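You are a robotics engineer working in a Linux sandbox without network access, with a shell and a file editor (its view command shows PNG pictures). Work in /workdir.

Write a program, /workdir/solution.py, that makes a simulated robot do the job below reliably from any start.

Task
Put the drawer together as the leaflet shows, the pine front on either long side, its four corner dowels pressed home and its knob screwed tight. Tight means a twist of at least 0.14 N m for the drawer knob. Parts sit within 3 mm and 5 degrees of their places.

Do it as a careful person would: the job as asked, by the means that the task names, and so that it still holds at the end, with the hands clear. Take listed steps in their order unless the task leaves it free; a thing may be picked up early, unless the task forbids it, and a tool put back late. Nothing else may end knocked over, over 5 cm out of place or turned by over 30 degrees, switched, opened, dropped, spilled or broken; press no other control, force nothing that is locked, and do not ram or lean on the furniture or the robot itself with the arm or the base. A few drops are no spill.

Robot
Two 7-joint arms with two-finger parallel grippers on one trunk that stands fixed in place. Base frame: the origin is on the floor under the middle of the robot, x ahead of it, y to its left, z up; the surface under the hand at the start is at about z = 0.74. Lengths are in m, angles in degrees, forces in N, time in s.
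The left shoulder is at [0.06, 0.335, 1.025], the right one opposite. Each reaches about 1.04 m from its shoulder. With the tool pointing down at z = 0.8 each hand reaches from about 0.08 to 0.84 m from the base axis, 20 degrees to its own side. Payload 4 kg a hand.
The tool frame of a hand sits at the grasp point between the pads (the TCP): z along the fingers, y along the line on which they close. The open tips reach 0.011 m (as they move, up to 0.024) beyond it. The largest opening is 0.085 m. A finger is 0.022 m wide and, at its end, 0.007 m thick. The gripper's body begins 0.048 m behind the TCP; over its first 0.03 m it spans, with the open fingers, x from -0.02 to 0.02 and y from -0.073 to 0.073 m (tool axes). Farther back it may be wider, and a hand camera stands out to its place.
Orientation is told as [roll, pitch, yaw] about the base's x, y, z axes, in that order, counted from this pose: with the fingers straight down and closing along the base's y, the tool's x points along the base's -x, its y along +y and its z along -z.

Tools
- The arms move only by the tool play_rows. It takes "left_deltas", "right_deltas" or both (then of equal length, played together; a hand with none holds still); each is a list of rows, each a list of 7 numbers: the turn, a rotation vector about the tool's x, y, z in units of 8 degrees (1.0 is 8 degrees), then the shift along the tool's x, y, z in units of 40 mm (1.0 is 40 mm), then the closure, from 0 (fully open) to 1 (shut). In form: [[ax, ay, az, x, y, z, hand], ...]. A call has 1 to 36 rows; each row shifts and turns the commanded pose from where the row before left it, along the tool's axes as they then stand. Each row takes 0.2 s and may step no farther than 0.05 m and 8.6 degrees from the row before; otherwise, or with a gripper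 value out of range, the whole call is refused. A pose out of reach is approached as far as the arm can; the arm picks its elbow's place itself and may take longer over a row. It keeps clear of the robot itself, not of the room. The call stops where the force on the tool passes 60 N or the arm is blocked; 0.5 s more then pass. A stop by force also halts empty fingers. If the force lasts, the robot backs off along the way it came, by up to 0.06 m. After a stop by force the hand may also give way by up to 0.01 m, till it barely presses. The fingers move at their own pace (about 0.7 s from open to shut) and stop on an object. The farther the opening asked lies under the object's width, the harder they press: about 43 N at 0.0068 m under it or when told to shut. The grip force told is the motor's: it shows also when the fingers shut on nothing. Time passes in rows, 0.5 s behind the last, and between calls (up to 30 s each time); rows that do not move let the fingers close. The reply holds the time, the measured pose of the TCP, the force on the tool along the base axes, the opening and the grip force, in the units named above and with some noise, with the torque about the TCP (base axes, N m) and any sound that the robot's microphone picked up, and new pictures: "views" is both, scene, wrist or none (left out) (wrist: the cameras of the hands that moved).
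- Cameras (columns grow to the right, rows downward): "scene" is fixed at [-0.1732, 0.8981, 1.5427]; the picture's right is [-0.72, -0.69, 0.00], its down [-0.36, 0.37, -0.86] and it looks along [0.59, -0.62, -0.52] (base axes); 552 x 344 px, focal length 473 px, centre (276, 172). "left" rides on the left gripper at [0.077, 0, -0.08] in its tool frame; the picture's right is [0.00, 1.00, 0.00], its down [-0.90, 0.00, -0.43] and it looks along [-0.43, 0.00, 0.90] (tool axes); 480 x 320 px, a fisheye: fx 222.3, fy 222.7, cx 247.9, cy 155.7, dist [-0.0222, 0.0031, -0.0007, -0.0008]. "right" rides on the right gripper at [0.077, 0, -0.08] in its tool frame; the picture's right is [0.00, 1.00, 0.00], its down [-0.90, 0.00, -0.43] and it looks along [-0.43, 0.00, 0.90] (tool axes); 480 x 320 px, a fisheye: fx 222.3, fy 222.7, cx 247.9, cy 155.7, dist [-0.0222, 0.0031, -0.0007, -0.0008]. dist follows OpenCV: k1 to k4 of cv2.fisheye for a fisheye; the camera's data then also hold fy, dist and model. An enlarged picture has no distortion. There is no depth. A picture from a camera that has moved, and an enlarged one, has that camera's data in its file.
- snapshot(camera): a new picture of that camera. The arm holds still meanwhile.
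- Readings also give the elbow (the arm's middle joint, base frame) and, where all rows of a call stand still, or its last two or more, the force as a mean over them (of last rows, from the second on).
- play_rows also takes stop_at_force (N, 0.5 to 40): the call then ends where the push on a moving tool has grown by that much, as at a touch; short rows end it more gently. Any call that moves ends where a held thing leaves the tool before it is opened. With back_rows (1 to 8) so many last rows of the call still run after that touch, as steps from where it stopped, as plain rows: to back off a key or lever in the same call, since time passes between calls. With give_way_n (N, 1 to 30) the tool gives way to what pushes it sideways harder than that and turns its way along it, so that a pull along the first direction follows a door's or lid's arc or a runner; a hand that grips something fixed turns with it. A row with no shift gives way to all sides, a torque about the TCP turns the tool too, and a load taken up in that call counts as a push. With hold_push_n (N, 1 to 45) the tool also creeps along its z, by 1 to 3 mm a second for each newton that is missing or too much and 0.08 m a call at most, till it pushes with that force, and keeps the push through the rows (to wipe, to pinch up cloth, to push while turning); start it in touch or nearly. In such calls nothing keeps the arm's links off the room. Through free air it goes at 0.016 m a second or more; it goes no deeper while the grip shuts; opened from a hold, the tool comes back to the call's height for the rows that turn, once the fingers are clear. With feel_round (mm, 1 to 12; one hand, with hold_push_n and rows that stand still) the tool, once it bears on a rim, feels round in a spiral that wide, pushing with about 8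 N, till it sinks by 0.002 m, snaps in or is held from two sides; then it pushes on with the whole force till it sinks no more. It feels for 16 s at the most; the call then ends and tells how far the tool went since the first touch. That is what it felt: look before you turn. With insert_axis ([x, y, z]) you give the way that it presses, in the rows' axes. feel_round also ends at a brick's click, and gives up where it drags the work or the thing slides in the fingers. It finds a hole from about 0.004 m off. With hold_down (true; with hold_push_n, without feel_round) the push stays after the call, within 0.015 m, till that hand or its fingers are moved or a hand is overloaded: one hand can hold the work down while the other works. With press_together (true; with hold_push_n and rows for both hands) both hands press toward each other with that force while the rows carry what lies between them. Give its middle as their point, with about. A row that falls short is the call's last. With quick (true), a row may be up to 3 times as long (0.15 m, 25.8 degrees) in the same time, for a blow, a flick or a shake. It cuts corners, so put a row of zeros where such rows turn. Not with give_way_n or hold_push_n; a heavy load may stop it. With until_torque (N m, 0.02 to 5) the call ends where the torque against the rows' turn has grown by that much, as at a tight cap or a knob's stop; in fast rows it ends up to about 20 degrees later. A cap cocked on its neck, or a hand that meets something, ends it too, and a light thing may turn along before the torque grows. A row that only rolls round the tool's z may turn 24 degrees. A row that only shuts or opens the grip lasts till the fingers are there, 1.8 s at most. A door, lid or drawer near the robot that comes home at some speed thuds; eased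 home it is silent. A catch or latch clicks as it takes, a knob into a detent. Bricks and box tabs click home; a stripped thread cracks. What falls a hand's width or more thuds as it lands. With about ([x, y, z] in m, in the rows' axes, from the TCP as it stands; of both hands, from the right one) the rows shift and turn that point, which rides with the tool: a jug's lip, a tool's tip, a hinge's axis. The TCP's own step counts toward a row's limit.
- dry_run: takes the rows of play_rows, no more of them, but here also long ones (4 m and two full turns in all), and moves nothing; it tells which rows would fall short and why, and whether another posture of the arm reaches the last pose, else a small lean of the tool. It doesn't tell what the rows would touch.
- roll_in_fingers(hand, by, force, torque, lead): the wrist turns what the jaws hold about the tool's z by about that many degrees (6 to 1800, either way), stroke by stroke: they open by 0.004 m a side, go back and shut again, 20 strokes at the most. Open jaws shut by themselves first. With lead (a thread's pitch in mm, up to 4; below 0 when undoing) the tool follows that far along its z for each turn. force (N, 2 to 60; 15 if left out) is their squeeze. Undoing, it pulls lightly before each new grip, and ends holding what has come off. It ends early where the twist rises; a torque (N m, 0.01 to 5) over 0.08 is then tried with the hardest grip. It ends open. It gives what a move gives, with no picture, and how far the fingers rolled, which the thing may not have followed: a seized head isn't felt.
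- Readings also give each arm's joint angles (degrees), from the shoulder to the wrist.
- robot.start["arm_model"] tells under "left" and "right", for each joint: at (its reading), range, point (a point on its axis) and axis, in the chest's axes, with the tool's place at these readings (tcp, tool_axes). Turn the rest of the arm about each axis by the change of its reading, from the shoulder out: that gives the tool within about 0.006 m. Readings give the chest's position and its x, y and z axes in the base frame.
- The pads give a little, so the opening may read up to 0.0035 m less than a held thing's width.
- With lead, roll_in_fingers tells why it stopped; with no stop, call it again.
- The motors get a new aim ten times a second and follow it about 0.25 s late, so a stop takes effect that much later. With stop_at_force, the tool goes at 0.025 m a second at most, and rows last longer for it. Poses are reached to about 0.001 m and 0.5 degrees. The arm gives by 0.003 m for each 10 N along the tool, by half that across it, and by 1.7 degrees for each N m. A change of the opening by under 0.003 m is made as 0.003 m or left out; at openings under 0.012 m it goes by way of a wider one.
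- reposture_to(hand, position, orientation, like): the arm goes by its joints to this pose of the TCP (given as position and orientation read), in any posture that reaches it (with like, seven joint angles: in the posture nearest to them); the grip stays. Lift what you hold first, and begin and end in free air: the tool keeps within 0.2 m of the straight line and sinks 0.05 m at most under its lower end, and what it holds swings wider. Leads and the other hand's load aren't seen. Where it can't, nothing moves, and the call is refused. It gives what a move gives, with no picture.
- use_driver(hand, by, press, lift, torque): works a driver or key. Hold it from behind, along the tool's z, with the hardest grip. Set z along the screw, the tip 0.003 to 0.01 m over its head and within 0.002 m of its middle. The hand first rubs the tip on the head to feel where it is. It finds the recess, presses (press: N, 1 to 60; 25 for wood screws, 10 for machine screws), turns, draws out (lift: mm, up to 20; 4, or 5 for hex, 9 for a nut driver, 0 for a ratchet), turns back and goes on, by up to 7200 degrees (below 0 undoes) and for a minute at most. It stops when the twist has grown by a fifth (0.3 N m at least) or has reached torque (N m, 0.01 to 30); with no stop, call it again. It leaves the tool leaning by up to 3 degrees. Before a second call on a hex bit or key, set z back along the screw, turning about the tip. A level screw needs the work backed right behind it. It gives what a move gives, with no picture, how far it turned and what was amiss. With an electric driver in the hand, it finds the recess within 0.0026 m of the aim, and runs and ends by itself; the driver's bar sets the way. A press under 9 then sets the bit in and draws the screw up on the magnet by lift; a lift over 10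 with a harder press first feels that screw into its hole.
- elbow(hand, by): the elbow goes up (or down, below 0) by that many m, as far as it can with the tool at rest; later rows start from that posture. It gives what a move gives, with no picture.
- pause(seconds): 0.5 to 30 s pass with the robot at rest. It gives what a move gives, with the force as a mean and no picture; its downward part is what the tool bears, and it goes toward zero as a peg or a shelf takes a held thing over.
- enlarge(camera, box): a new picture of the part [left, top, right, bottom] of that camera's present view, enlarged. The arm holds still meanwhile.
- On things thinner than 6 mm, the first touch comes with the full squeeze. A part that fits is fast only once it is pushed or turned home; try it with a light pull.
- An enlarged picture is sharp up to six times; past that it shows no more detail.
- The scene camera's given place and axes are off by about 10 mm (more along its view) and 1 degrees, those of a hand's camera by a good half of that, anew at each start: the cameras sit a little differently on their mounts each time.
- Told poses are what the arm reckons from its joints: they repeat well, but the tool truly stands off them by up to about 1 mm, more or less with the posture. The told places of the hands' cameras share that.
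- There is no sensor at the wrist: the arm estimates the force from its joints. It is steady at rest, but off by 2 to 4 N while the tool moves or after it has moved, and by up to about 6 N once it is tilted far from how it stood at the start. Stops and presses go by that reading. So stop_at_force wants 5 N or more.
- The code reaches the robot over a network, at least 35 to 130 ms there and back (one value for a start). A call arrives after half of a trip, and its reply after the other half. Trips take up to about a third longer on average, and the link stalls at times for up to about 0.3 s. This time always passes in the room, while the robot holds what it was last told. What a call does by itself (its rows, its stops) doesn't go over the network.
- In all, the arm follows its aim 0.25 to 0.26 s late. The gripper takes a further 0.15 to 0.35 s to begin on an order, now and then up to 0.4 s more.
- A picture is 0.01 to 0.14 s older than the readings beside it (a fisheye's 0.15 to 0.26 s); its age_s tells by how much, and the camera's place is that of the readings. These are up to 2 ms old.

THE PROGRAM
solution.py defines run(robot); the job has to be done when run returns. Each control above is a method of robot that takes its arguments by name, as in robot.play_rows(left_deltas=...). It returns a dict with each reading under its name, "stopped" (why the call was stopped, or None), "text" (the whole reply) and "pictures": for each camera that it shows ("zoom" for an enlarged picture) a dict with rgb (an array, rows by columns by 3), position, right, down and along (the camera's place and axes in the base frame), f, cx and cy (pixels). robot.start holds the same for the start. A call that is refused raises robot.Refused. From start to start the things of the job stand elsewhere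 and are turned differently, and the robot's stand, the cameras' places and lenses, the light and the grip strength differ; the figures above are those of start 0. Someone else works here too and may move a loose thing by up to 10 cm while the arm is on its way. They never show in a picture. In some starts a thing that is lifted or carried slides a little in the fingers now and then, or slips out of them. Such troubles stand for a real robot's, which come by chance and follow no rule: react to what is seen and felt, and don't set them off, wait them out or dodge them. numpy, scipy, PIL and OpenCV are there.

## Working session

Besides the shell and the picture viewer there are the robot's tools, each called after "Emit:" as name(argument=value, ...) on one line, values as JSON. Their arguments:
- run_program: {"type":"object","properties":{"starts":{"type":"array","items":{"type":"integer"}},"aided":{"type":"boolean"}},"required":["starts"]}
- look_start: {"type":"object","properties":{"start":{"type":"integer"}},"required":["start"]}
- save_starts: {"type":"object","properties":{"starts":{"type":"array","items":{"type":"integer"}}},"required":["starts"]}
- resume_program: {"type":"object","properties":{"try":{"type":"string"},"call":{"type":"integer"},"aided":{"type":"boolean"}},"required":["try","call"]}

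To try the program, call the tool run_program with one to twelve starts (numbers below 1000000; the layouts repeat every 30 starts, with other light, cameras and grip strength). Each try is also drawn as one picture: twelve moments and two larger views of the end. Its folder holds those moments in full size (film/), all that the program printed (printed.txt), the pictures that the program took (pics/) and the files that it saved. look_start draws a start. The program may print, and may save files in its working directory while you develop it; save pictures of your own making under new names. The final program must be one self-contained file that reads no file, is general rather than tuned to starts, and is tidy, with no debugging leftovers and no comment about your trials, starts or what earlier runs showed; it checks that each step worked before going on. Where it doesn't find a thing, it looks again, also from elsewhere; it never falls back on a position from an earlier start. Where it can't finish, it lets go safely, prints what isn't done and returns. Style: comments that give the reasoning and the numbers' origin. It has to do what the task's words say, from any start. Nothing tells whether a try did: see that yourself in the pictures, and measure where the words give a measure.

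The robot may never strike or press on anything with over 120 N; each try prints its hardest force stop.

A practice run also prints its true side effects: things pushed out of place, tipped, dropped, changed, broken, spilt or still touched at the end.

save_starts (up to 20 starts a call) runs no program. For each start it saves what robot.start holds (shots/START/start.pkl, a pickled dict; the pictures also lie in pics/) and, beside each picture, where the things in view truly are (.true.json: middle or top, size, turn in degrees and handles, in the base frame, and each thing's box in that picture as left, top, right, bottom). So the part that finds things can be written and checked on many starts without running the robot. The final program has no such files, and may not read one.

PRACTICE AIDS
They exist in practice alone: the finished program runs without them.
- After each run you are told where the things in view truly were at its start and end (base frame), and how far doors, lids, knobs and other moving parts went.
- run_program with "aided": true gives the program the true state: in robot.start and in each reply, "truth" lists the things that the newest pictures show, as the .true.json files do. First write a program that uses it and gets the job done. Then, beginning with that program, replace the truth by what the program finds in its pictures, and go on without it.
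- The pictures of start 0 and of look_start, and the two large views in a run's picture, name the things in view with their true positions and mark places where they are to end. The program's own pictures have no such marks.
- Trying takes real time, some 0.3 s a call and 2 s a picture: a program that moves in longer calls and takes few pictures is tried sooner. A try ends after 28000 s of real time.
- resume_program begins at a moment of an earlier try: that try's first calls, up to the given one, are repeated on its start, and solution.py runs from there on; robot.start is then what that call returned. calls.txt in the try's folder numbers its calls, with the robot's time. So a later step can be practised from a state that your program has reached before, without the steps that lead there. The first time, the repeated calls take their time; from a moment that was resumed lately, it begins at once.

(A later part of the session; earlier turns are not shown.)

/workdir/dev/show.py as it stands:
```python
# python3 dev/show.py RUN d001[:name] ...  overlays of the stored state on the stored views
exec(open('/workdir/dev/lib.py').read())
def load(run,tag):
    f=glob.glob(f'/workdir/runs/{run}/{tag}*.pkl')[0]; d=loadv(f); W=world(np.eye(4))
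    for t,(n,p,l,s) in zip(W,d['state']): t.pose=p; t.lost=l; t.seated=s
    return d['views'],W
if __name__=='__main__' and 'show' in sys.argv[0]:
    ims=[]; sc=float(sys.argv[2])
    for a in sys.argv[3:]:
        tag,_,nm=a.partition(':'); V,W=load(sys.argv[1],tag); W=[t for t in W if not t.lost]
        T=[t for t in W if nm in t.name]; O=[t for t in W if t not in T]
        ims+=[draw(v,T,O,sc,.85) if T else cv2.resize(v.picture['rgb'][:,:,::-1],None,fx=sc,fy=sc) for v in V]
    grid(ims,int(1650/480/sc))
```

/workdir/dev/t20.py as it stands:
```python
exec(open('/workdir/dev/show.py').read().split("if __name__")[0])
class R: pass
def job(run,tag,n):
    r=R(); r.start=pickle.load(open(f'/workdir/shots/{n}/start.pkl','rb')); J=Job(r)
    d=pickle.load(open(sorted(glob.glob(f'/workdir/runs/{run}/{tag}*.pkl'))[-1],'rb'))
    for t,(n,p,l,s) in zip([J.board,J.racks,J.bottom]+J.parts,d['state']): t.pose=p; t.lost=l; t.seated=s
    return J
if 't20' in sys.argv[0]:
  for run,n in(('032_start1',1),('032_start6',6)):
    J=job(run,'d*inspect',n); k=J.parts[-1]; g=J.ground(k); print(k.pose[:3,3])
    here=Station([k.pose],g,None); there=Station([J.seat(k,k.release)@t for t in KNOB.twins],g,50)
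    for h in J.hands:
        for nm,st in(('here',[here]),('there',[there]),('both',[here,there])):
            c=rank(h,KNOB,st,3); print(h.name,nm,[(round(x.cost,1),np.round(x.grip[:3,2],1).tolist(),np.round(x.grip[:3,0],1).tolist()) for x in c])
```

```bash
cd /workdir && head -c 900 runs/041_start45/log.txt; echo; grep -n "follow\|register" runs/041_start45/log.txt | head -20 | cut -c1-150; python3 dev/show.py 041_start45 0.8 d023:"dowel 1" d025:"dowel 1" d026:"dowel 1" d037:x
```

```text
[25 64s 37r]   UNWIND left [610.9  12.5 857. ] lean[-45.   -1.9] b-88 [ -7.  55. -32.  83. 151. -39. -82.]
[27 87s 48r]     reposture_to left [  39.    5.   61.  113.  176.  -65. -156.] [-35.   5. -19. 111.   2.  65.  15.] [ 0.8  0.7  0.1 -0.3  0.1  0. ]
[30 94s 52r] cal [615.8 -89.4 763.9] x[100   1   0] z[  0   0 100] 0.5801527387914366 [-0.7  0.2 -0.2]
[30 94s 52r]  survey [ 673.1 -318.8  763.9]
[39 110s 61r]   follow racks [-2.2 -1.2  0.  -0.  -0.   0.1] [550.  36.  59.]
[39 110s 61r]   follow bottom [ 0.   0.1  0.  -0.   0.   0. ] [315.  76.  77.]
[39 110s 62r]  survey [668.6 -89.9 763.9]
[49 134s 75r]   follow racks [ 2.1  0.5  0.   0.  -0.  -0.1] [983.  41.  67.]
[49 134s 75r]   follow bottom [ 0.1 -0.3  0.   0.  -0.  -0. ] [473.  81.  82.]
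[49 134s 76r]   confirm trough LOST [ 0.  0.  0.  0. -0. -0.] [398.  16.] 
[49 134s 80r]   seek trough ('[791.  -42.1 763.9] x[-12  99   0] z[
5:[39 110s 61r]   follow racks [-2.2 -1.2  0.  -0.  -0.   0.1] [550.  36.  59.]
6:[39 110s 61r]   follow bottom [ 0.   0.1  0.  -0.   0.   0. ] [315.  76.  77.]
8:[49 134s 75r]   follow racks [ 2.1  0.5  0.   0.  -0.  -0.1] [983.  41.  67.]
9:[49 134s 75r]   follow bottom [ 0.1 -0.3  0.   0.  -0.  -0. ] [473.  81.  82.]
13:[60 166s 97r]   follow racks [ 2.6  0.  -0.  -0.   0.  -0. ] [1042.   35.   62.]
14:[60 166s 97r]   follow bottom [ 0.1 -0.1 -0.  -0.  -0.   0.1] [308.  65.  65.]
20:[72 190s 118r]   register [ 2.6  0.  -0.1 -0.  -0.3 -0. ] [-0.3  0.1  0.2  0.1  0.   0. ]
23:[76 192s 121r]   register [ 2.8  0.   0.  -0.  -0.3 -0. ] [-0.7  0.1  0.1  0.1  0.1  0.1]
30:[89 218s 173r]   register [ 0.1  0.   0.  -0.  -0.   0. ] [ 2.5  0.3  0.1  0.1 -0.3 -0.2]
32:[92 220s 175r]   register [ 2.8  0.  -0.1 -0.1 -0.3 -0.1] [-0.3  0.3  0.3  0.1  0.1  0. ]
34:[95 222s 177r]   register [ 0.3  0.   0.1  0.  -0.  -0. ] [ 2.3  0.3  0.3  0.  -0.3 -0.2]
36:[99 224s 180r]   register [ 2.7  0.  -0.1 -0.  -0.3 -0.1] [ 2.5  0.3  0.2  0.  -0.3 -0.2]
39:[108 235s 191r]   register [ 2.3  0.   0.2  0.  -0.2 -0.1] [ 0.3 -0.7  0.3  0.1  0.  -0.1]
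70:[188 370s 331r]   register [ 3.   0.1 -1.1 -0.  -0.  -0. ] [ 1.6 -1.1 -0.3 -0.2 -0.1 -0.1]
73:[194 375s 339r]   register [ 2.7 -0.9 -0.3  0.1  0.1  0.1] [ 1.5 -1.3 -0.2 -0.2 -0.1 -0.1]
76:[201 384s 352r]   register [ 3.6 -0.7 -0.6 -0.   0.1 -0. ] [ 1.6 -1.3 -0.6 -0.3 -0.2 -0.1]
81:[207 399s 385r]   register [ 3.6 -1.6 -1.  -0.  -0.1  0.2] [ 2.1 -1.7  0.2 -0.2 -0.1 -0.1]
88:[218 421s 403r]   register [ 0.5 -1.   0.1 -0.1 -0.1  0.2] [ 4.2  1.3  0.3  0.2 -0.   0.1]
90:[221 422s 406r]   register [ 1.4 -1.   0.  -0.1 -0.1  0.1] [ 4.6 -1.8  0.9 -0.3 -0.   0. ]
94:[231 432s 416r]   register [ 0.2 -0.6  0.1 -0.1 -0.  -0. ] [ 0.3 -1.8 -0.7 -0.1 -0.  -0.4]
```

View /workdir/pics/m1.png

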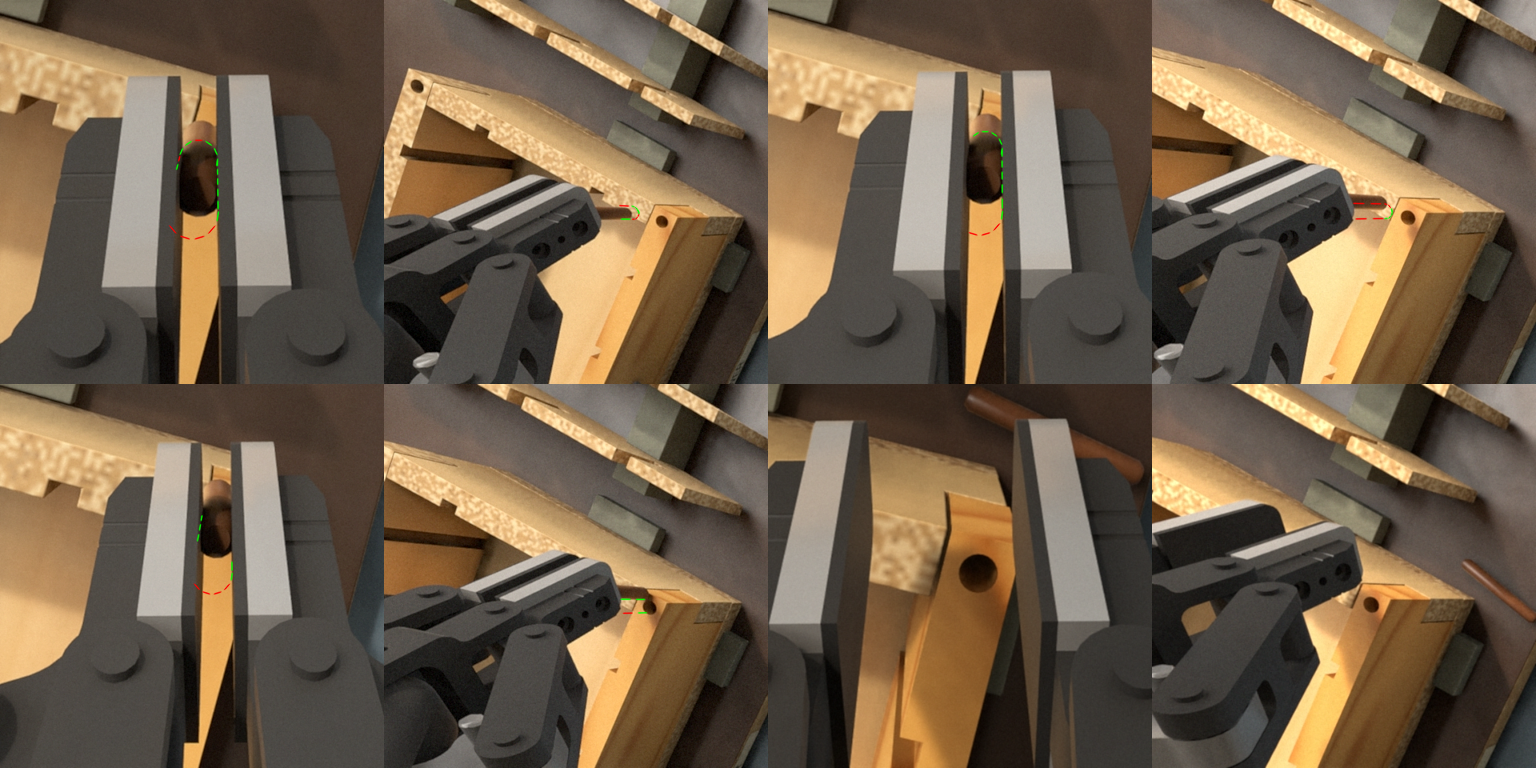

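```bash
cd /workdir && awk '/INSTALL knob/{f=1} f' runs/041_start55/log.txt | grep -v "follow\|register" | head -75 | cut -c1-230
```

```text
[569 1029s 1100r] INSTALL knob [523.5 252.5 768.7] x[100   0   1] z[ -1  -5 100]
[569 1029s 1100r]  pick cost 5.7 w26 [7. 7.] grip [-9.6  0.  17. ] x[-77   0 -64] z[ 64   0 -77] | left [525.8 260.9 786.2] lean[-35.6   9.6] b75 left [460.7 107.8 798.1] lean[ 11.  -50.4] b-7
[571 1036s 1105r]   confirm knob  [ 0.1  2.1 -0.2 -2.3  0.6  0. ] [29. 85.] 
[574 1041s 1108r]   grasp 25.6 [ 2.3 -1.3  0.8]
[578 1058s 1123r]   watch right [406.4 -74.2 868.2] lean[59.1 10.4] b100
[580 1058s 1124r]   sight [-0.4  1.1  2.5  0.3 -2.9 -0.2] [46. 79.] rel seat [-24.8  -1.   -2.6] d059_sight
[583 1059s 1126r]   sight [-0.1  0.2 -0.2  0.2 -0.4 -0.1] [46. 77.] rel seat [-15.8   0.   -0.3] d060_sight
[587 1071s 1153r]    sweep 0 23.5 [0.8 1.  1.3] 16.3
[588 1073s 1155r]    sweep 0 33 [ 1.9 -1.2  0.3] 0.1
[589 1073s 1156r]   confirm knob LOST [0. 0. 0. 0. 0. 0.] [35. 25.] d061_confirm
[589 1073s 1156r] RECOVER knob Mishap('the knob has come off')
[590 1075s 1157r]  survey [477.8 109.9 764.7]
[601 1105s 1189r]   seek knob ('[477.7 112.  790.8] x[   2    0 -100] z[-100   -1   -2]', [91.38, 0.53]) d062_seek
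[601 1105s 1190r]   confirm front  [ 0.  0.  0. -0. -0. -0.] [348.  66.] 
[601 1105s 1190r]   confirm long divider 2  [ 0.1 -0.2  2.3  1.5  0.1 -0.1] [183.  74.] 
[601 1105s 1190r]   confirm short divider 3  [ 0.  0.  0. -0. -0. -0.] [72. 67.] 
[601 1105s 1190r]   confirm trough  [ 0.3  0.3  2.5  1.6  0.2 -0.2] [307.  74.] 
[601 1105s 1190r] INSTALL long divider 2 [534.5 110.1 789.1] x[  0 100   3] z[  0  -3 100]
[603 1120s 1197r]   watch right [482.4 -74.  867.6] lean[ 59.1 -10.4] b80
[605 1120s 1199r]   inspect 1.1 [ 0.2  1.   0.3  0.4  0.  -0. ] [54.98, 0.85] d063_inspect
[605 1120s 1199r] INSTALL trough [564.8 110.6 804.2] x[  0 100   3] z[  0  -3 100]
[607 1124s 1200r]   watch right [512.5 -73.8 882.7] lean[ 59.1 -10.4] b80
[609 1124s 1202r]   inspect -0.0 [ 0.3  0.3 -0.2  0.1  0.4 -0.1] [164.17, 0.84] d064_inspect
[609 1124s 1202r] INSTALL knob [477.7 112.  790.8] x[   2    0 -100] z[-100   -1   -2]
[609 1124s 1202r]  pick cost 1.5 w26 [7.] grip [-14.1   0.   10.6] x[-34   0 -94] z[ 94   0 -34] | left [466.7 111.9 804.6] lean[  0.2 -21.2] b0
[611 1127s 1204r]   confirm knob  [ 0.4  0.1  1.2  0.   0.7 -0.5] [32. 82.] 
[614 1132s 1208r]   grasp 25.6 [ 0.3 -0.7  0.4]
[616 1139s 1226r]    sweep 0 23.5 [ 2.6  0.8 -0.7] 15.9
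[617 1142s 1229r]    sweep 0 33 [-0.9  0.2 -0.3] 0.0
[618 1142s 1230r]   confirm knob  [ 0.7  1.2  0.8  0.  -0.4 -0.3] [28. 80.] 
[618 1142s 1230r] range -44 44 0.004357950525577636 [0.7 0.7 0.7] [-0.8  1.2  0.3]
[619 1144s 1231r]    sweep 0 33 [ 1.2 -2.3  1.4] 0.0
[620 1148s 1242r]    sweep 0 23.5 [ 1.1 -0.4 -0.8] 15.7
[621 1152s 1246r]    sweep 0 33 [ 1.3 -1.3  0.9] 0.1
[622 1155s 1259r]    sweep 88 23.5 [ 0.4  0.5 -1.5] 16.1
[623 1159s 1262r]    sweep 88 33 [ 1.5 -1.5  1.2] 0.1
[624 1163s 1276r]    sweep 176 23.5 [ 0.3 -0.4 -1.6] 16.5
[625 1167s 1280r]    sweep 176 33 [ 1.6 -1.6  1.8] 0.0
[626 1171s 1290r]    sweep 264 23.5 [-1.5 -0.2 -2.1] 15.8
[627 1174s 1294r]    sweep 264 33 [ 2.2 -1.1  2.6] 0.1
[628 1178s 1305r]    sweep 352 23.5 [ 0.1  0.5 -1.4] 16.1
[629 1182s 1309r]    sweep 352 33 [ 1.9 -2.4  1.8] 0.1
[630 1186s 1320r]    sweep 440 23.5 [ 0.2 -2.  -1.5] 15.6
[631 1190s 1324r]    sweep 440 33 [ 0.6 -1.3  0. ] 0.1
[632 1194s 1335r]    sweep 528 23.5 [ 0.7  0.3 -3.2] 16.2
[633 1197s 1338r]    sweep 528 33 [ 1.1 -1.5  1.7] 0.1
[634 1201s 1350r]    sweep 616 23.5 [-0.2  1.6 -1.8] 16.7
[635 1205s 1354r]    sweep 616 33 [ 1.  -1.8  1.1] 0.1
[636 1209s 1366r]    sweep 704 23.5 [-3.   0.2 -1.8] 16.6
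[637 1212s 1369r]    sweep 704 33 [ 1.  -0.9  0.8] 0.0
[638 1216s 1383r]    sweep 792 23.5 [ 1.  -0.2 -1.2] 15.8
[639 1220s 1387r]    sweep 792 33 [ 1.  -1.6  0.6] 0.1
[640 1224s 1399r]    sweep 880 23.5 [ 1.5 -0.1 -1.7] 16.8
[641 1228s 1402r]    sweep 880 33 [ 1.4 -1.7  0.7] 0.1
[642 1232s 1415r]    sweep 968 23.5 [ 0.1 -0.1 -1.4] 16.5
[643 1235s 1419r]    sweep 968 33 [ 0.5 -1.2  1.6] 0.1
[644 1239s 1432r]    sweep 1056 23.5 [ 0.5  1.2 -0.9] 15.8
[645 1243s 1436r]    sweep 1056 33 [ 0.9 -0.4  0.6] 0.0
[646 1246s 1446r]    sweep 1144 23.5 [ 0.9 -0.3 -0.9] 16.5
[647 1250s 1450r]    sweep 1144 33 [ 0.9 -2.5  1.2] 0.0
[648 1254s 1462r]    sweep 1232 23.5 [ 1.  -0.9 -1.2] 16.3
[649 1258s 1466r]    sweep 1232 33 [ 2.3 -2.6  1. ] 0.1
[650 1261s 1477r]    sweep 1320 23.5 [ 0.7 -0.6 -1.3] 16.7
[651 1265s 1481r]    sweep 1320 33 [ 0.4 -1.3  1.4] 0.1
[652 1269s 1494r]    sweep 1408 23.5 [ 0.6  0.7 -1.5] 16.6
[653 1272s 1498r]    sweep 1408 33 [ 0.8 -2.2  1.8] 0.2
[654 1276s 1509r]    sweep 1496 23.5 [ 0.1  0.  -1.4] 16.5
[655 1280s 1513r]    sweep 1496 33 [-0.1 -1.4  1.5] 0.1
[656 1283s 1526r]    sweep 1584 23.5 [ 0.   0.2 -2.5] 16.0
[657 1287s 1529r]    sweep 1584 33 [ 1.5 -0.8  1.6] 0.0
[658 1290s 1541r]    sweep 1672 23.5 [ 1.   1.1 -1.9] 15.6
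[659 1294s 1545r]    sweep 1672 33 [ 1.  -1.9  0.9] 0.1
[660 1298s 1559r]    sweep 1760 23.5 [ 0.   0.1 -0.6] 16.1
[661 1302s 1562r]    sweep 1760 33 [ 1.  -1.5  1.9] 0.1
[662 1305s 1574r]    sweep 1848 23.5 [-0.9 -0.9 -0.1] 17.1
```

```bash
cd /workdir && grep -n "RECOVER\|left the" runs/041_start55/log.txt | head -8 | cut -c1-150; awk '/INSTALL knob/{f=1} f' runs/041_start55/log.txt | grep -v "sweep" | sed -n '1,14p;30,75p' | cut -c1-200; python3 dev/show.py 041_start55 0.8 d060:knob d061:knob d061:front d062:knob
```

```text
196:[501 925s 953r]    stop left stopped in row 4 (left hand): the held thing left the tool; the commanded p F [ 0.1 -1.3 -0.8] w 0.0
197:[501 925s 953r] RECOVER trough Mishap('the left hand was stopped: stopped in row 4 (left hand): the held thing left the tool; the commanded pose i
242:[589 1073s 1156r] RECOVER knob Mishap('the knob has come off')
360:[730 1441s 1765r] RECOVER left side Mishap('the left side is not home')
372:[747 1476s 1797r]    stop left stopped in row 2 (left hand): the held thing left the tool; the commanded p F [ 0.8 -0.8  0.5] w 0.0
373:[747 1476s 1797r] RECOVER left side Mishap('the left hand was stopped: stopped in row 2 (left hand): the held thing left the tool; the commanded p
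390:[764 1512s 1835r]    stop left stopped in row 4 (left hand): the held thing left the tool; the commanded p F [-0.2 -0.5 -0.6] w 0.0
391:[764 1512s 1835r] RECOVER left side Mishap('the left hand was stopped: stopped in row 4 (left hand): the held thing left the tool; the commanded p
[569 1029s 1100r] INSTALL knob [523.5 252.5 768.7] x[100   0   1] z[ -1  -5 100]
[569 1029s 1100r]  pick cost 5.7 w26 [7. 7.] grip [-9.6  0.  17. ] x[-77   0 -64] z[ 64   0 -77] | left [525.8 260.9 786.2] lean[-35.6   9.6] b75 left [460.7 107.8 798.1] lean[ 11.  -50.4] b-7
[571 1036s 1105r]   confirm knob  [ 0.1  2.1 -0.2 -2.3  0.6  0. ] [29. 85.] 
[574 1041s 1108r]   grasp 25.6 [ 2.3 -1.3  0.8]
[578 1058s 1123r]   watch right [406.4 -74.2 868.2] lean[59.1 10.4] b100
[580 1058s 1124r]   register [ 1.3  0.3 -1.6 -0.5  0.2  0.5] [ 2.7  1.2 -0.3 -0.7  0.2  0.6]
[580 1058s 1124r]   sight [-0.4  1.1  2.5  0.3 -2.9 -0.2] [46. 79.] rel seat [-24.8  -1.   -2.6] d059_sight
[583 1059s 1126r]   register [ 1.   0.2 -1.7 -0.5  0.2  0.5] [ 2.9  1.3 -0.5 -0.7  0.2  0.6]
[583 1059s 1126r]   sight [-0.1  0.2 -0.2  0.2 -0.4 -0.1] [46. 77.] rel seat [-15.8   0.   -0.3] d060_sight
[589 1073s 1156r]   confirm knob LOST [0. 0. 0. 0. 0. 0.] [35. 25.] d061_confirm
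[589 1073s 1156r] RECOVER knob Mishap('the knob has come off')
[590 1075s 1157r]  survey [477.8 109.9 764.7]
[599 1094s 1170r]   follow racks [ 0.2  0.2  0.  -0.   0.   0. ] [297.  62.  63.]
[599 1094s 1171r]   follow bottom [ 1.   0.1  0.  -0.   0.  -0.3] [1459.   40.   45.]
[609 1124s 1202r]  pick cost 1.5 w26 [7.] grip [-14.1   0.   10.6] x[-34   0 -94] z[ 94   0 -34] | left [466.7 111.9 804.6] lean[  0.2 -21.2] b0
[611 1127s 1204r]   confirm knob  [ 0.4  0.1  1.2  0.   0.7 -0.5] [32. 82.] 
[614 1132s 1208r]   grasp 25.6 [ 0.3 -0.7  0.4]
[618 1142s 1230r]   confirm knob  [ 0.7  1.2  0.8  0.  -0.4 -0.3] [28. 80.] 
[618 1142s 1230r] range -44 44 0.004357950525577636 [0.7 0.7 0.7] [-0.8  1.2  0.3]
[667 1321s 1609r] twist 0.04 [ 0.3  1.  -0.9]
[670 1330s 1627r] twist 0.2 [ 1.5 -1.5  0.8]
[673 1338s 1644r] twist 0.21 [ 3.3  0.  -1.5]
[676 1346s 1661r] twist 0.42 [ 0.8 -2.2 -0.7]
[680 1358s 1667r]   UNWIND right [428.5 -72.7 870.5] lean[ 59.1 -10.4] b80 [ -2.  42.  -1. 131. -95.  58. 172.]
[682 1366s 1671r]     reposture_to right [ -0.   4.  18. 112.  -1.  64.  19.] [-28.   4. -12. 111.   1.  64.  16.] [-0.2  0.3  0.  -0.  -0.   0. ]
[684 1374s 1675r]   watch right [429.4 -72.8 871. ] lean[ 59.2 -10.5] b80
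[686 1374s 1676r]   register [-0.6 -1.2 -3.  -0.1  0.  -0.1] [ 1.2  0.5 -0.8 -0.5  0.2  0.4]
[686 1374s 1676r]   inspect 0.1 [ 0.   0.4  0.7  0.  -0.8  0.1] [47.37, 0.71] d065_inspect
[686 1374s 1676r]  survey [564.5 110.3 764.7]
[696 1394s 1689r]   follow racks [ 0.   0.3  0.   0.  -0.   0. ] [726.  72.  73.]
[696 1394s 1690r]   follow bottom [ 1.5  1.   0.  -0.  -0.   0.1] [1893.   37.   53.]
[696 1394s 1691r]   confirm left side  [-1.2  0.7  5.   2.2  0.   0.2] [149.  81.] 
[696 1394s 1691r]   confirm back  [-0.2  0.4  2.4  1.5 -0.6  0.1] [301.  80.] 
[696 1394s 1691r]   confirm front  [-1.   0.6  2.2  1.5  0.5  0.1] [365.  78.] 
[696 1394s 1691r]   confirm dowel 3  [ 0.  0.  0.  0. -0.  0.] [0. 0.] 
[696 1394s 1691r]   confirm dowel 4  [ 0.  0.  0.  0. -0.  0.] [0. 0.] 
[696 1394s 1691r]   confirm long divider 1  [-0.1 -0.5  1.8  1.5 -0.2  0.1] [175.  82.] 
[696 1394s 1691r]   confirm long divider 2  [-0.1 -0.5  1.9  1.5 -0.1  0.1] [179.  87.] 
[696 1394s 1691r]   confirm short divider 4  [ 0.1  0.8  3.7  1.9 -0.   0.1] [79. 81.] 
[696 1394s 1691r]   confirm trough  [ 0.2  0.6  1.8  1.4 -0.   0. ] [382.  87.] 
[696 1394s 1691r] INSTALL left side [564.6 221.1 793.7] x[-100    0    0] z[  0  -4 100]
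[698 1405s 1698r]   watch right [523.1  32.8 871. ] lean[ 52. -30.] b60
[700 1405s 1699r]   inspect 1.6 [-0.3  2.2  1.6  1.2  0.   0.1] [76.19, 0.7] d066_inspect
[702 1410s 1705r]    stop left stopped in row 6 (left hand): the force on the tool changed by as much as w F [-0.6  0.4  0.7] w 0.0
[706 1415s 1719r]   pressed   22/845.9:-1,0,1 4/841.8:-1,0,1 0/841.7:-3,1,10 -6/841.6:-6,0,16 -9/841.6:-6,0,18 -31/862.7:-1,0,0 [ 29.  40.  29.  88. -22.  58.  18.]
[708 1418s 1721r]   watch right [523.6  33.5 869.2] lean[ 52. -30.] b60
[710 1418s 1722r]   inspect 1.8 [-0.   1.9  1.7  0.8 -0.   0.1] [72.49, 0.71] d067_inspect
[712 1422s 1727r]    stop left stopped in row 6 (left hand): the force on the tool changed by as much as w F [-0.1  0.4  1.1] w 0.0
[716 1426s 1742r]   pressed   16/846.2:1,-1,-0 5/841.5:-0,0,1 0/841.4:-3,1,11 -6/841.3:-5,0,15 -8/841.3:-6,0,17 -31/863.3:1,-0,-1 [ 29.  40.  28.  88. -21.  57.  18.]
[718 1430s 1744r]   watch right [523.6  33.4 869.3] lean[ 52. -30.] b60
[720 1430s 1745r]   inspect 1.7 [-0.3  2.3  1.5  1.1  0.1  0.1] [75.69, 0.72] d068_inspect
[722 1433s 1749r]    stop left stopped in row 6 (left hand): the force on the tool changed by as much as w F [-1.   0.2  1.6] w 0.0
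[726 1438s 1762r]   pressed   18/845.5:-0,-1,1 4/841.5:-1,0,2 0/841.4:-4,1,11 -6/841.3:-6,1,17 -8/841.3:-8,1,18 -32/863.2:0,-1,-1 [ 29.  40.  28.  88. -20.  57.  18.]
[728 1441s 1764r]   watch right [523.5  33.5 869.2] lean[ 52. -30.] b60
[730 1441s 1765r]   inspect 2.1 [-0.4  1.8  1.8  1.1  0.2  0.1] [73.36, 0.75] d069_inspect
[730 1441s 1765r] RECOVER left side Mishap('the left side is not home')
[732 1445s 1767r]  survey [565.4 222.1 764.7]
[741 1464s 1780r]   follow racks [ 0.1  0.1 -0.  -0.   0.   0. ] [1204.   72.   72.]
[741 1464s 1780r]   follow bottom [-0.9 -0.6  0.   0.  -0.  -0.1] [233.  57.  65.]
[741 1464s 1781r]   confirm left side  [ 0.6 -1.2  3.   0.7 -0.3 -0.3] [141.  87.] 
```

View /workdir/pics/m1.png

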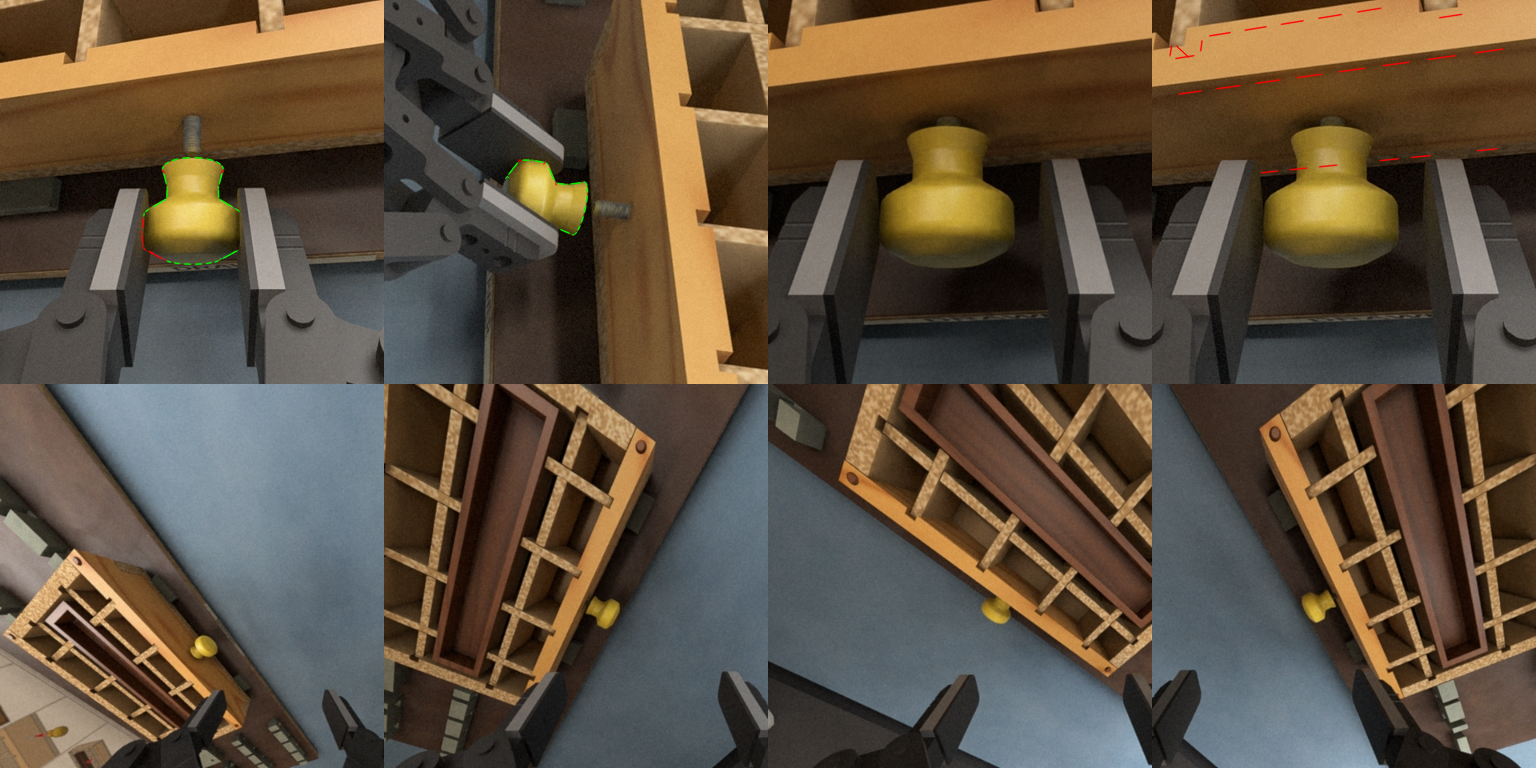

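```bash
cd /workdir && awk '/INSTALL short divider 4/{f=1} /INSTALL knob/{f=0} f' runs/041_start55/log.txt | cut -c1-260; ls runs/041_start55/*.pkl | sed -n 48,58p
```

```text
[453 843s 839r] INSTALL short divider 4 [535.  424.6 780.8] x[100   0   0] z[  0   0 100]
[453 843s 839r]  pick cost 0.9 w6 [7.  4.5] grip [-6.1  0.  22.9] x[97  0 26] z[ 26   0 -97] | left [528.8 424.5 803.7] lean[  0.2 -15. ] b0 left [558.9 185.6 809.6] lean[  0. -15.] b0
[455 846s 841r]   confirm short divider 4  [ 0.7  0.2 -0.1 -0.1 -0.3  0. ] [43. 92.] 
[459 852s 846r]   grasp 5.9 [0.5 0.7 1.6]
[462 859s 853r]   watch right [522.6  -2.2 898.2] lean[ 52. -30.] b60
[464 859s 854r]   sight [-0.4 -0.5  1.4 -0.4  0.3  0.3] [66. 76.] rel seat [-0.8  0.8 62. ] d045_sight
[464 859s 854r]   flips [17.1 -3.8 -3.8 17.1]
[468 862s 857r]   sight [-0.2 -0.2  0.3 -0.1  0.1 -0. ] [64. 74.] rel seat [-0.4  0.1 52.8] d046_sight
[470 865s 862r]    stop left stopped in row 6 (left hand): the force on the tool changed by as much as w F [-0.5  0.4  0. ] w 5.9
[472 865s 863r]   sight [ 0.5  0.2 -0.4  0.1 -0.1  0. ] [61. 71.] rel seat [ 0.5 -0.  46.2] d047_sight
[473 871s 882r]    stop left stopped in row 2 (left hand): it sank and bears again, or is held from two  F [-0.1 -0.2  0.2] w 5.9
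[473 871s 882r]     the left tool went since the first touch: [0.0049, 0.0004, -0.0118]
[474 872s 885r]    stop left stopped in row 4 (left hand): the force on the tool changed by as much as w F [-0.1 -0.2  0.1] w 5.9
[476 872s 887r]   sight [-0.   1.9 -2.2  0.4 -5.1 -0.6] [62. 67.] rel seat [ 3.2 -1.6 35.9] d048_sight
[480 875s 894r]   sight [ 0.2 -0.6  0.3  0.7 -0.3  0.5] [63. 76.] rel seat [ 0.5  0.6 52.5] d049_sight
[484 885s 911r]   let go [ 0.1  0.1 -0. ] [-0.2  1.7  3. ]
[488 888s 915r]   inspect -0.0 [-0.3 -0.  -0.2  0.2 -0.2 -0.3] [48.45, 0.72] d050_inspect
[488 888s 915r] INSTALL trough [715.1 109.7 764.6] x[  0 100   0] z[  0   0 100]
[488 888s 916r]  pick cost 4.2 w37 [7. 7.] grip [ 7.7  0.  28.9] x[-97   0  26] z[-26   0 -97] | left [715.2 117.4 793.5] lean[-15.    0.2] b-90 left [565.2 117.3 836.6] lean[-15.  -0.] b-90
[490 893s 920r]   confirm trough  [-0.2 -0.   0.1  0.3  0.1  0.1] [99. 93.] 
[493 898s 925r]   grasp 36.7 [ 0.7 -0.1  0.4]
[495 905s 932r]   UNWIND right [ 360. -420. 1000.] lean[-0.  0.] b0 [  40.    5.   62.  113.  175.  -65. -156.]
[496 906s 934r] REFUSED it found no way there; nothing moved
[497 908s 935r]   UNWIND right [ 360. -420. 1000.] lean[-0.  0.] b0 [  56.   11.   85.  113.  168.  -67. -146.]
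[499 922s 950r]     reposture_to right [  57.   18.   93.  113.  161.  -70. -137.] [-35.   5. -19. 111.   2.  64.  15.] [ 0.4  0.7 -0.7  0.1 -0.6  0.3]
[501 925s 953r]    stop left stopped in row 4 (left hand): the held thing left the tool; the commanded p F [ 0.1 -1.3 -0.8] w 0.0
[501 925s 953r] RECOVER trough Mishap('the left hand was stopped: stopped in row 4 (left hand): the held thing left the tool; the commanded pose is now the measured one')
[502 927s 954r]  survey [657.1 110.6 764.7]
[513 953s 972r]   follow racks [-0.3  0.2  0.   0.  -0.   0.1] [1052.   69.   73.]
[513 953s 973r]   follow bottom [-0.7  0.7  0.   0.   0.  -0. ] [1513.   57.   74.]
[513 953s 978r]   seek trough ('[715.2 109.1 764.5] x[ -1 100   0] z[  1   0 100]', [412.63, 0.87]) d051_seek
[513 953s 978r]   confirm long divider 2  [-1.6  1.1 -0.1 -0.1  4.9  0.2] [158.  77.] 
[513 953s 978r] INSTALL long divider 2 [532.9 111.4 786.7] x[  0 100   0] z[  9   0 100]
[513 953s 978r]  pick cost 0.5 w6 [7. 7.] grip [ 0.8  0.  33.9] x[-97   0  26] z[-26   0 -97] | left [535.8 112.3 820.4] lean[-15.1   4.7] b-89 left [534.5 111.1 820.6] lean[-15.  -0.] b-90
[515 963s 985r]   confirm long divider 2  [ 0.2 -0.2  0.4 -0.2 -0.1  0. ] [28. 86.] 
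[519 969s 990r]   grasp 6.5 [ 1.4 -0.4  0.3]
[522 976s 1011r]   watch right [349.7  36.  933.1] lean[29.5 -5.2] b80
[524 976s 1013r]   sight [1.9 0.8 0.6 0.1 1.7 0.5] [95. 65.] rel seat [-1.1 -1.5 64. ] d052_sight
[524 976s 1013r]   flips [14.3 15.5 15.5 14.3]
[529 980s 1023r]   register [ 0.1 -1.  -1.8 -0.6  0.   0.2] [ 0.6 -0.6 -2.1 -0.8  0.1  0.6]
[529 980s 1023r]   sight [ 0.3 -0.7  3.3  0.1  1.2 -0.2] [87. 66.] rel seat [ 0.8 -0.3 49.6] d053_sight
[534 984s 1031r]   register [ 0.1 -0.7 -1.6 -0.5  0.1  0.2] [ 0.4 -0.3 -1.8 -0.8  0.1  0.5]
[534 984s 1031r]   sight [-0.5  0.  -0.1  0.1  0.1  0.1] [90. 63.] rel seat [ 0.3  0.3 52.6] d054_sight
[539 996s 1064r]   let go [-0.5 -0.5  0.2] [0.8 0.2 3.8]
[543 999s 1071r]   register [ 0.8  1.5 -1.6 -1.   0.2  0.1] [ 0.8  0.7 -2.3 -0.8  0.   0.5]
[543 999s 1071r]   inspect 0.7 [-0.2 -0.1 -0.1  0.4 -0.3  0.1] [51.24, 0.91] d055_inspect
[543 999s 1071r] INSTALL trough [715.2 109.1 764.5] x[ -1 100   0] z[  1   0 100]
[543 999s 1071r]  pick cost 4.3 w37 [7. 7.] grip [ 7.7  0.  28.9] x[-97   0  26] z[-26   0 -97] | left [715.5 116.9 793.3] lean[-15.1   0.5] b-90 left [564.5 118.1 836.6] lean[-15.  -0.] b-90
[545 1002s 1074r]   confirm trough  [ 0.2 -0.2  0.4  0.3 -0.5  0.1] [99. 93.] 
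[550 1010s 1080r]   grasp 36.7 [-0.1 -0.6 -0.3]
[553 1015s 1085r]   watch right [379.8  35.9 932.3] lean[29.5 -5.2] b80
[555 1015s 1086r]   register [ 0.5  0.8 -1.7 -0.6  0.1 -0. ] [ 0.8  0.7 -2.6 -0.7 -0.   0.5]
[555 1015s 1086r]   sight [ 0.  -0.5  3.2  0.1  0.8 -0.1] [140.  79.] rel seat [ 0.6 -0.7 29.2] d056_sight
[555 1015s 1086r]   flips [40.8 25.8 25.8 40.8]
[560 1019s 1090r]   register [ 0.5  0.7 -1.7 -0.7  0.2 -0. ] [ 0.8  0.5 -2.4 -0.6 -0.   0.4]
[560 1019s 1090r]   sight [ 0.2  0.1  0.1  0.2 -0.1 -0. ] [137.  83.] rel seat [-0.1  0.3 20.5] d057_sight
[565 1026s 1097r]   let go [ 0.5 -0.   4.8] [ 0.7 -0.1  0.7]
[569 1029s 1100r]   register [ 0.3  2.4 -2.  -1.2  0.  -0. ] [ 0.6  1.1 -2.8 -0.8 -0.1  0.5]
[569 1029s 1100r]   inspect -0.1 [ 0.4  0.3 -0.3  0.1  0.3 -0. ] [158.7, 0.87] d058_inspect
runs/041_start55/d048_sight.pkl
runs/041_start55/d049_sight.pkl
runs/041_start55/d050_inspect.pkl
runs/041_start55/d051_seek.pkl
runs/041_start55/d052_sight.pkl
runs/041_start55/d053_sight.pkl
runs/041_start55/d054_sight.pkl
runs/041_start55/d055_inspect.pkl
runs/041_start55/d056_sight.pkl
runs/041_start55/d057_sight.pkl
runs/041_start55/d058_inspect.pkl
```

```bash
cd /workdir && grep -h -A14 "left the tool; the commanded p " runs/041_start32/log.txt | cut -c1-230; grep -h -B4 "left the tool; the commanded p " runs/041_start32/log.txt | cut -c1-230; grep -h -B3 -A1 "has moved" runs/041_start32/log.txt | cut -c1-200
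```

```text
[513 904s 876r]    stop left stopped in row 7 (left hand): the held thing left the tool; the commanded p F [ 0.7  0.5 -2.2] w 0.0
[513 904s 876r] RECOVER trough Mishap('the left hand was stopped: stopped in row 7 (left hand): the held thing left the tool; the commanded pose is now the measured one')
[514 906s 877r]  survey [553.7 -25.9 765.1]
[524 930s 893r]   follow racks [ 1.2 -0.9  0.   0.  -0.  -0.1] [825.  49.  75.]
[524 930s 894r]   follow bottom [-0.3 -1.6  0.   0.  -0.  -0. ] [1676.   46.   62.]
[524 930s 898r]   seek trough ('[654.1 -14.5 821.9] x[   5 -100    0] z[  1   0 100]', [417.32, 0.82]) d052_seek
[524 930s 899r] INSTALL trough [654.1 -14.5 821.9] x[   5 -100    0] z[  1   0 100]
[524 930s 899r]  pick cost 2.9 w37 [7. 7.] grip [ 7.7  0.  28.9] x[-97   0  26] z[-26   0 -97] | right [654.7 -22.2 850.8] lean[15.   1.2] b93 right [614.5 -48.6 837. ] lean[15.  -0.1] b90
[526 939s 904r]   confirm trough  [ 0.1  0.9 -0.1 -0.5  0.   0. ] [87. 85.] 
[529 944s 911r]   grasp 36.7 [-1.1  0.6 -0.4]
[532 951s 919r]   watch left [429.5  33.8 932.2] lean[-29.5  -5.2] b-80
[534 951s 921r]   sight [-0.6 -0.4 -0.4 -0.1 -0.2  0.2] [111.  76.] rel seat [-0.7 -0.8 31.6] d053_sight
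[534 951s 921r]   flips [29.3 19.6 19.6 29.3]
[537 953s 924r]   sight [ 0.3  0.1 -0.  -0.1  0.1 -0.2] [109.  78.] rel seat [-0.5  0.4 20.7] d054_sight
[542 960s 931r]   let go [0.2 0.7 3.9] [-0.6  2.1  0.6]
[506 890s 864r]  pick cost 4.2 w37 [4.] grip [102.9   0.   18.2] x[ 87   0 -50] z[-50   0 -87] | left [722.4  92.2 782.9] lean[-29.9  -0.3] b90
[508 896s 868r]   confirm trough  [-0.1 -0.9 -0.2 -0.2  0.1 -0.1] [96. 88.] 
[511 901s 872r]   grasp 36.7 [ 0.6  0.1 -1.4]
[512 902s 873r]  handover cost 1.8 grip [ 0.5  0.  28.9] x[97  0 26] z[ 26   0 -97] | left [434.8  61.8 824.6] lean[-23.1  15. ] b91 right [430.4 -41.  823.6] lean[22.4 13.3] b85 | right [613.7 -37.8 837. ] lean[15.  -0.1] b90
[513 904s 876r]    stop left stopped in row 7 (left hand): the held thing left the tool; the commanded p F [ 0.7  0.5 -2.2] w 0.0
[153 315s 235r] INSTALL front [ 665.1 -349.4  774. ] x[100  -1   0] z[  1 100  -1]
[153 315s 237r]  pick cost 0.9 w48 [7.] grip [-63.3 -20.    0. ] x[ 97 -26   0] z[26 97  0] | right [ 601.7 -348.8  793.9] lean[ -0.7 -15. ] b-0
[155 321s 241r]   confirm front  [ 4.  -0.   0.5  0.2 -0.2  0. ] [71. 97.] 
[155 321s 241r] RECOVER front Mishap('the front has moved')
[157 325s 242r]  survey [ 669.1 -349.4  765.1]
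--
[240 467s 390r] INSTALL dowel 2 [768.  133.9 781.8] x[100  -1   0] z[  0   0 100]
[240 467s 391r]  pick cost 1.3 w6 [7. 7.] grip [ 6.9  0.  28. ] x[-87   0  50] z[-50   0 -87] | left [761.1 134.  809.8] lean[ -0.3 -30. ] b-0 left [ 675.5 -143.1  840.1] lean[-21.4 -21. ] b-45
[242 472s 394r]   confirm dowel 2 LOST [ 0.  0.  0.  0.  0. -0.] [12. 24.] d022_confirm
[242 472s 394r] RECOVER dowel 2 Mishap('the dowel 2 has moved')
[244 476s 397r]  survey [768.  133.9 765.1]
```

```bash
cd /workdir && cat > /tmp/t.py <<'EOF'
import pickle,glob,json
for r in ('041_start45','041_start57','041_start32'):
    f=sorted(glob.glob(f'/workdir/runs/{r}/d*.pkl'))[0]; d=pickle.load(open(f,'rb'))
    for T in d['truths'][-2:]:
        print(f[-25:],[(t['name'],t.get('centre'),t.get('turn')) for t in T if 'bottom' in t['name'] or 'board' in t['name']])
print(d['truths'][-1][0])
EOF
python3 /tmp/t.py; for r in runs/041_start*; do echo $r; grep -h "cal \|follow" $r/log.txt | head -7 | cut -c1-130; done; ls runs/041_start45 | head; ls runs/041_start45/pics | head -30 | tr '\n' ' '; cat dev/t33.py; cat dev/lib.py
```

```text
041_start45/d001_seek.pkl []
041_start45/d001_seek.pkl []
041_start57/d001_seek.pkl []
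041_start57/d001_seek.pkl []
041_start32/d001_seek.pkl []
041_start32/d001_seek.pkl []
{'name': 'drawer side', 'centre': [0.75, 0.275, 0.782], 'size': [0.012, 0.14, 0.048], 'yaw': -90.0, 'tilt': 0, 'foot_top_z': [0.758, 0.806]}
runs/041_start32
[34 98s 56r] cal [614.7 -39.7 765.1] x[100  -1   0] z[  0   0 100] -0.35701006651589934 [ 0.1 -0.3 -0.6]
[44 120s 69r]   follow racks [ 1.   1.1 -0.   0.   0.   0. ] [562.  52.  70.]
[44 120s 69r]   follow bottom [ 0.   0.1 -0.   0.  -0.  -0.1] [303.  84.  85.]
[55 148s 84r]   follow racks [-1.4 -0.4 -0.   0.   0.   0. ] [921.  48.  65.]
[55 148s 84r]   follow bottom [-0.4 -0.2 -0.   0.   0.   0. ] [458.  74.  77.]
[66 180s 107r]   follow racks [-2.1  0.1 -0.  -0.   0.  -0. ] [966.  41.  69.]
[66 180s 107r]   follow bottom [ 0.1 -0.4  0.  -0.   0.  -0.1] [274.  75.  76.]
runs/041_start45
[30 94s 52r] cal [615.8 -89.4 763.9] x[100   1   0] z[  0   0 100] 0.5801527387914366 [-0.7  0.2 -0.2]
[39 110s 61r]   follow racks [-2.2 -1.2  0.  -0.  -0.   0.1] [550.  36.  59.]
[39 110s 61r]   follow bottom [ 0.   0.1  0.  -0.   0.   0. ] [315.  76.  77.]
[49 134s 75r]   follow racks [ 2.1  0.5  0.   0.  -0.  -0.1] [983.  41.  67.]
[49 134s 75r]   follow bottom [ 0.1 -0.3  0.   0.  -0.  -0. ] [473.  81.  82.]
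[60 166s 97r]   follow racks [ 2.6  0.  -0.  -0.   0.  -0. ] [1042.   35.   62.]
[60 166s 97r]   follow bottom [ 0.1 -0.1 -0.  -0.  -0.   0.1] [308.  65.  65.]
runs/041_start55
[39 124s 68r] cal [565.2 109.6 764.7] x[100   0   0] z[  0   0 100] 0.05923912186269629 [-0.1  0.3 -0.6]
[50 147s 81r]   follow racks [-0.3  0.5  0.   0.  -0.   0. ] [610.  61.  63.]
[50 147s 81r]   follow bottom [-0.2  0.3  0.   0.  -0.  -0. ] [315.  80.  82.]
[60 170s 94r]   follow racks [-0.1  0.1  0.   0.  -0.  -0. ] [890.  67.  68.]
[60 170s 95r]   follow bottom [-0.1 -0.   0.  -0.   0.  -0. ] [430.  87.  87.]
[71 197s 110r]   follow racks [ 0.4  0.2  0.   0.  -0.  -0. ] [918.  66.  68.]
[71 197s 110r]   follow bottom [ 0.4 -0.   0.  -0.  -0.   0. ] [186.  73.  76.]
runs/041_start57
[35 96s 55r] cal [615.2   9.6 764.5] x[100   0   0] z[  0   0 100] 0.2695586633041962 [ 0.3 -0.1  0.6]
[44 112s 65r]   follow racks [-1.7 -0.9 -0.  -0.  -0.   0.1] [568.  45.  72.]
[44 112s 65r]   follow bottom [ 0.1 -0.  -0.  -0.  -0.  -0. ] [312.  78.  78.]
[54 143s 86r]   follow racks [ 1.2  0.3 -0.  -0.   0.  -0.1] [1008.   57.   70.]
[54 143s 86r]   follow bottom [ 0.   0.   0.  -0.  -0.  -0.1] [454.  88.  88.]
[65 176s 109r]   follow racks [ 1.2  0.2  0.   0.  -0.  -0.1] [1006.   52.   71.]
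[65 176s 109r]   follow bottom [-0.  -0.2  0.  -0.   0.   0.1] [319.  77.  77.]
calls.txt
d001_seek.pkl
d002_sight.pkl
d003_sight.pkl
d004_sight.pkl
d005_sight.pkl
d006_sight.pkl
d007_sight.pkl
d008_sight.pkl
d009_sight.pkl
000_left.json 000_left.png 000_right.json 000_right.png 000_scene.json 000_scene.png 005_right.json 005_right.png 007_zoom.json 007_zoom.png 010_zoom.json 010_zoom.png 014_zoom.json 014_zoom.png 018_zoom.json 018_zoom.png 021_zoom.json 021_zoom.png 023_zoom.json 023_zoom.png 027_zoom.json 027_zoom.png 030_zoom.json 030_zoom.png 032_zoom.json 032_zoom.png 042_zoom.json 042_zoom.png 044_zoom.json 044_zoom.png exec(open('/workdir/dev/t20.py').read().split("if 't20'")[0])
TRUE={2:(.615,-.04),17:(.615,.01),21:(.565,.11),28:(.615,.06)}
rng=np.random.default_rng(0)
for n in TRUE:
  for k in range(3):
    d=loadv(f'/workdir/runs/040_start{n}/cal.pkl'); r=R(); r.start=pickle.load(open(f'/workdir/shots/{n}/start.pkl','rb')); J=Job(r)
    T=shift(*TRUE[n],.764); J.lay_out(shift(*rng.normal(size=2)*.006*(k>0))@d['first'])
    M={s:shift(*rng.normal(size=3)*.003*(k>0))@spin(rng.normal(size=3)*.5*(k>0)) for s in('left','right')}
    V=[v.through(v.camera@M[v.name]) for v in d['views']]; J.views_round_bottom=lambda c:V; t=time.time()
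    J.calibrate(); print(n,dp(J.bottom.pose,T),J.hands[0].bias*1e3,round(time.time()-t,1))
import glob,pickle,time,json,sys
for f in sorted(glob.glob('/workdir/src/*.py')): exec(compile(open(f).read(),f,'exec'))
np.set_printoptions(precision=2,suppress=True,linewidth=200)
def draw(view,things,others,scale=1.5,gamma=.7):
    im=cv2.resize((255*(view.image[:,:,::-1]/255)**gamma).astype(np.uint8),None,fx=scale,fy=scale,interpolation=cv2.INTER_CUBIC)
    e=Edges(view,things,others); z=np.zeros(len(e.weight))
    if len(z):
        a=agreement(z,*e.measure(z+3),z+1)[0]
        for m,t,k,w in zip(e.middle,e.along,a,e.weight):
            p,q=[tuple(int(x) for x in ((m+s*t)*scale-.5)*16) for s in(-.3,.3)]
            cv2.line(im,p,q,(0,255,0) if k>.5 else (255,128,0) if w<.3 else (0,0,255),1,cv2.LINE_AA,4)
    return im
def grid(ims,cols,out='/workdir/pics/m1.png'):
    H=max(i.shape[0] for i in ims);W=max(i.shape[1] for i in ims)
    ims=[cv2.copyMakeBorder(i,0,H-i.shape[0],0,W-i.shape[1],0) for i in ims]
    while len(ims)%cols: ims.append(np.zeros_like(ims[0]))
    cv2.imwrite(out,np.vstack([np.hstack(ims[i:i+cols]) for i in range(0,len(ims),cols)]))
def dp(a,b):
    return np.r_[(a[:3,3]-b[:3,3])*1e3,spin_of(a@inv(b))]
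def unflat(d):
    v=View.__new__(View); v.picture=d['picture']; v.camera=d['camera']; v.tool=d['tool']; v.name=d['name']; v.truth=d['truth']
    v.image=v.picture['rgb'].astype(np.float32); v.hands=[Thing('h',hull_at(w),p) for p,w in d['hands']]; return v
def loadv(f):
    d=pickle.load(open(f,'rb')); d['views']=[unflat(v) for v in d['views']]; return d
def world(D,truth=()):
    P=kit()
    for p in P:
        p.pose=D@p.slot
        for t in truth:
            if p.name in('trough','knob','back') and p.name in t['name']: p.pose=shift(*t['centre'])@turn('z',t['yaw'])
    return [Thing('board',BOARD,D),Thing('racks',RACKS,D),Thing('bottom',BOTTOM,D)]+P
```

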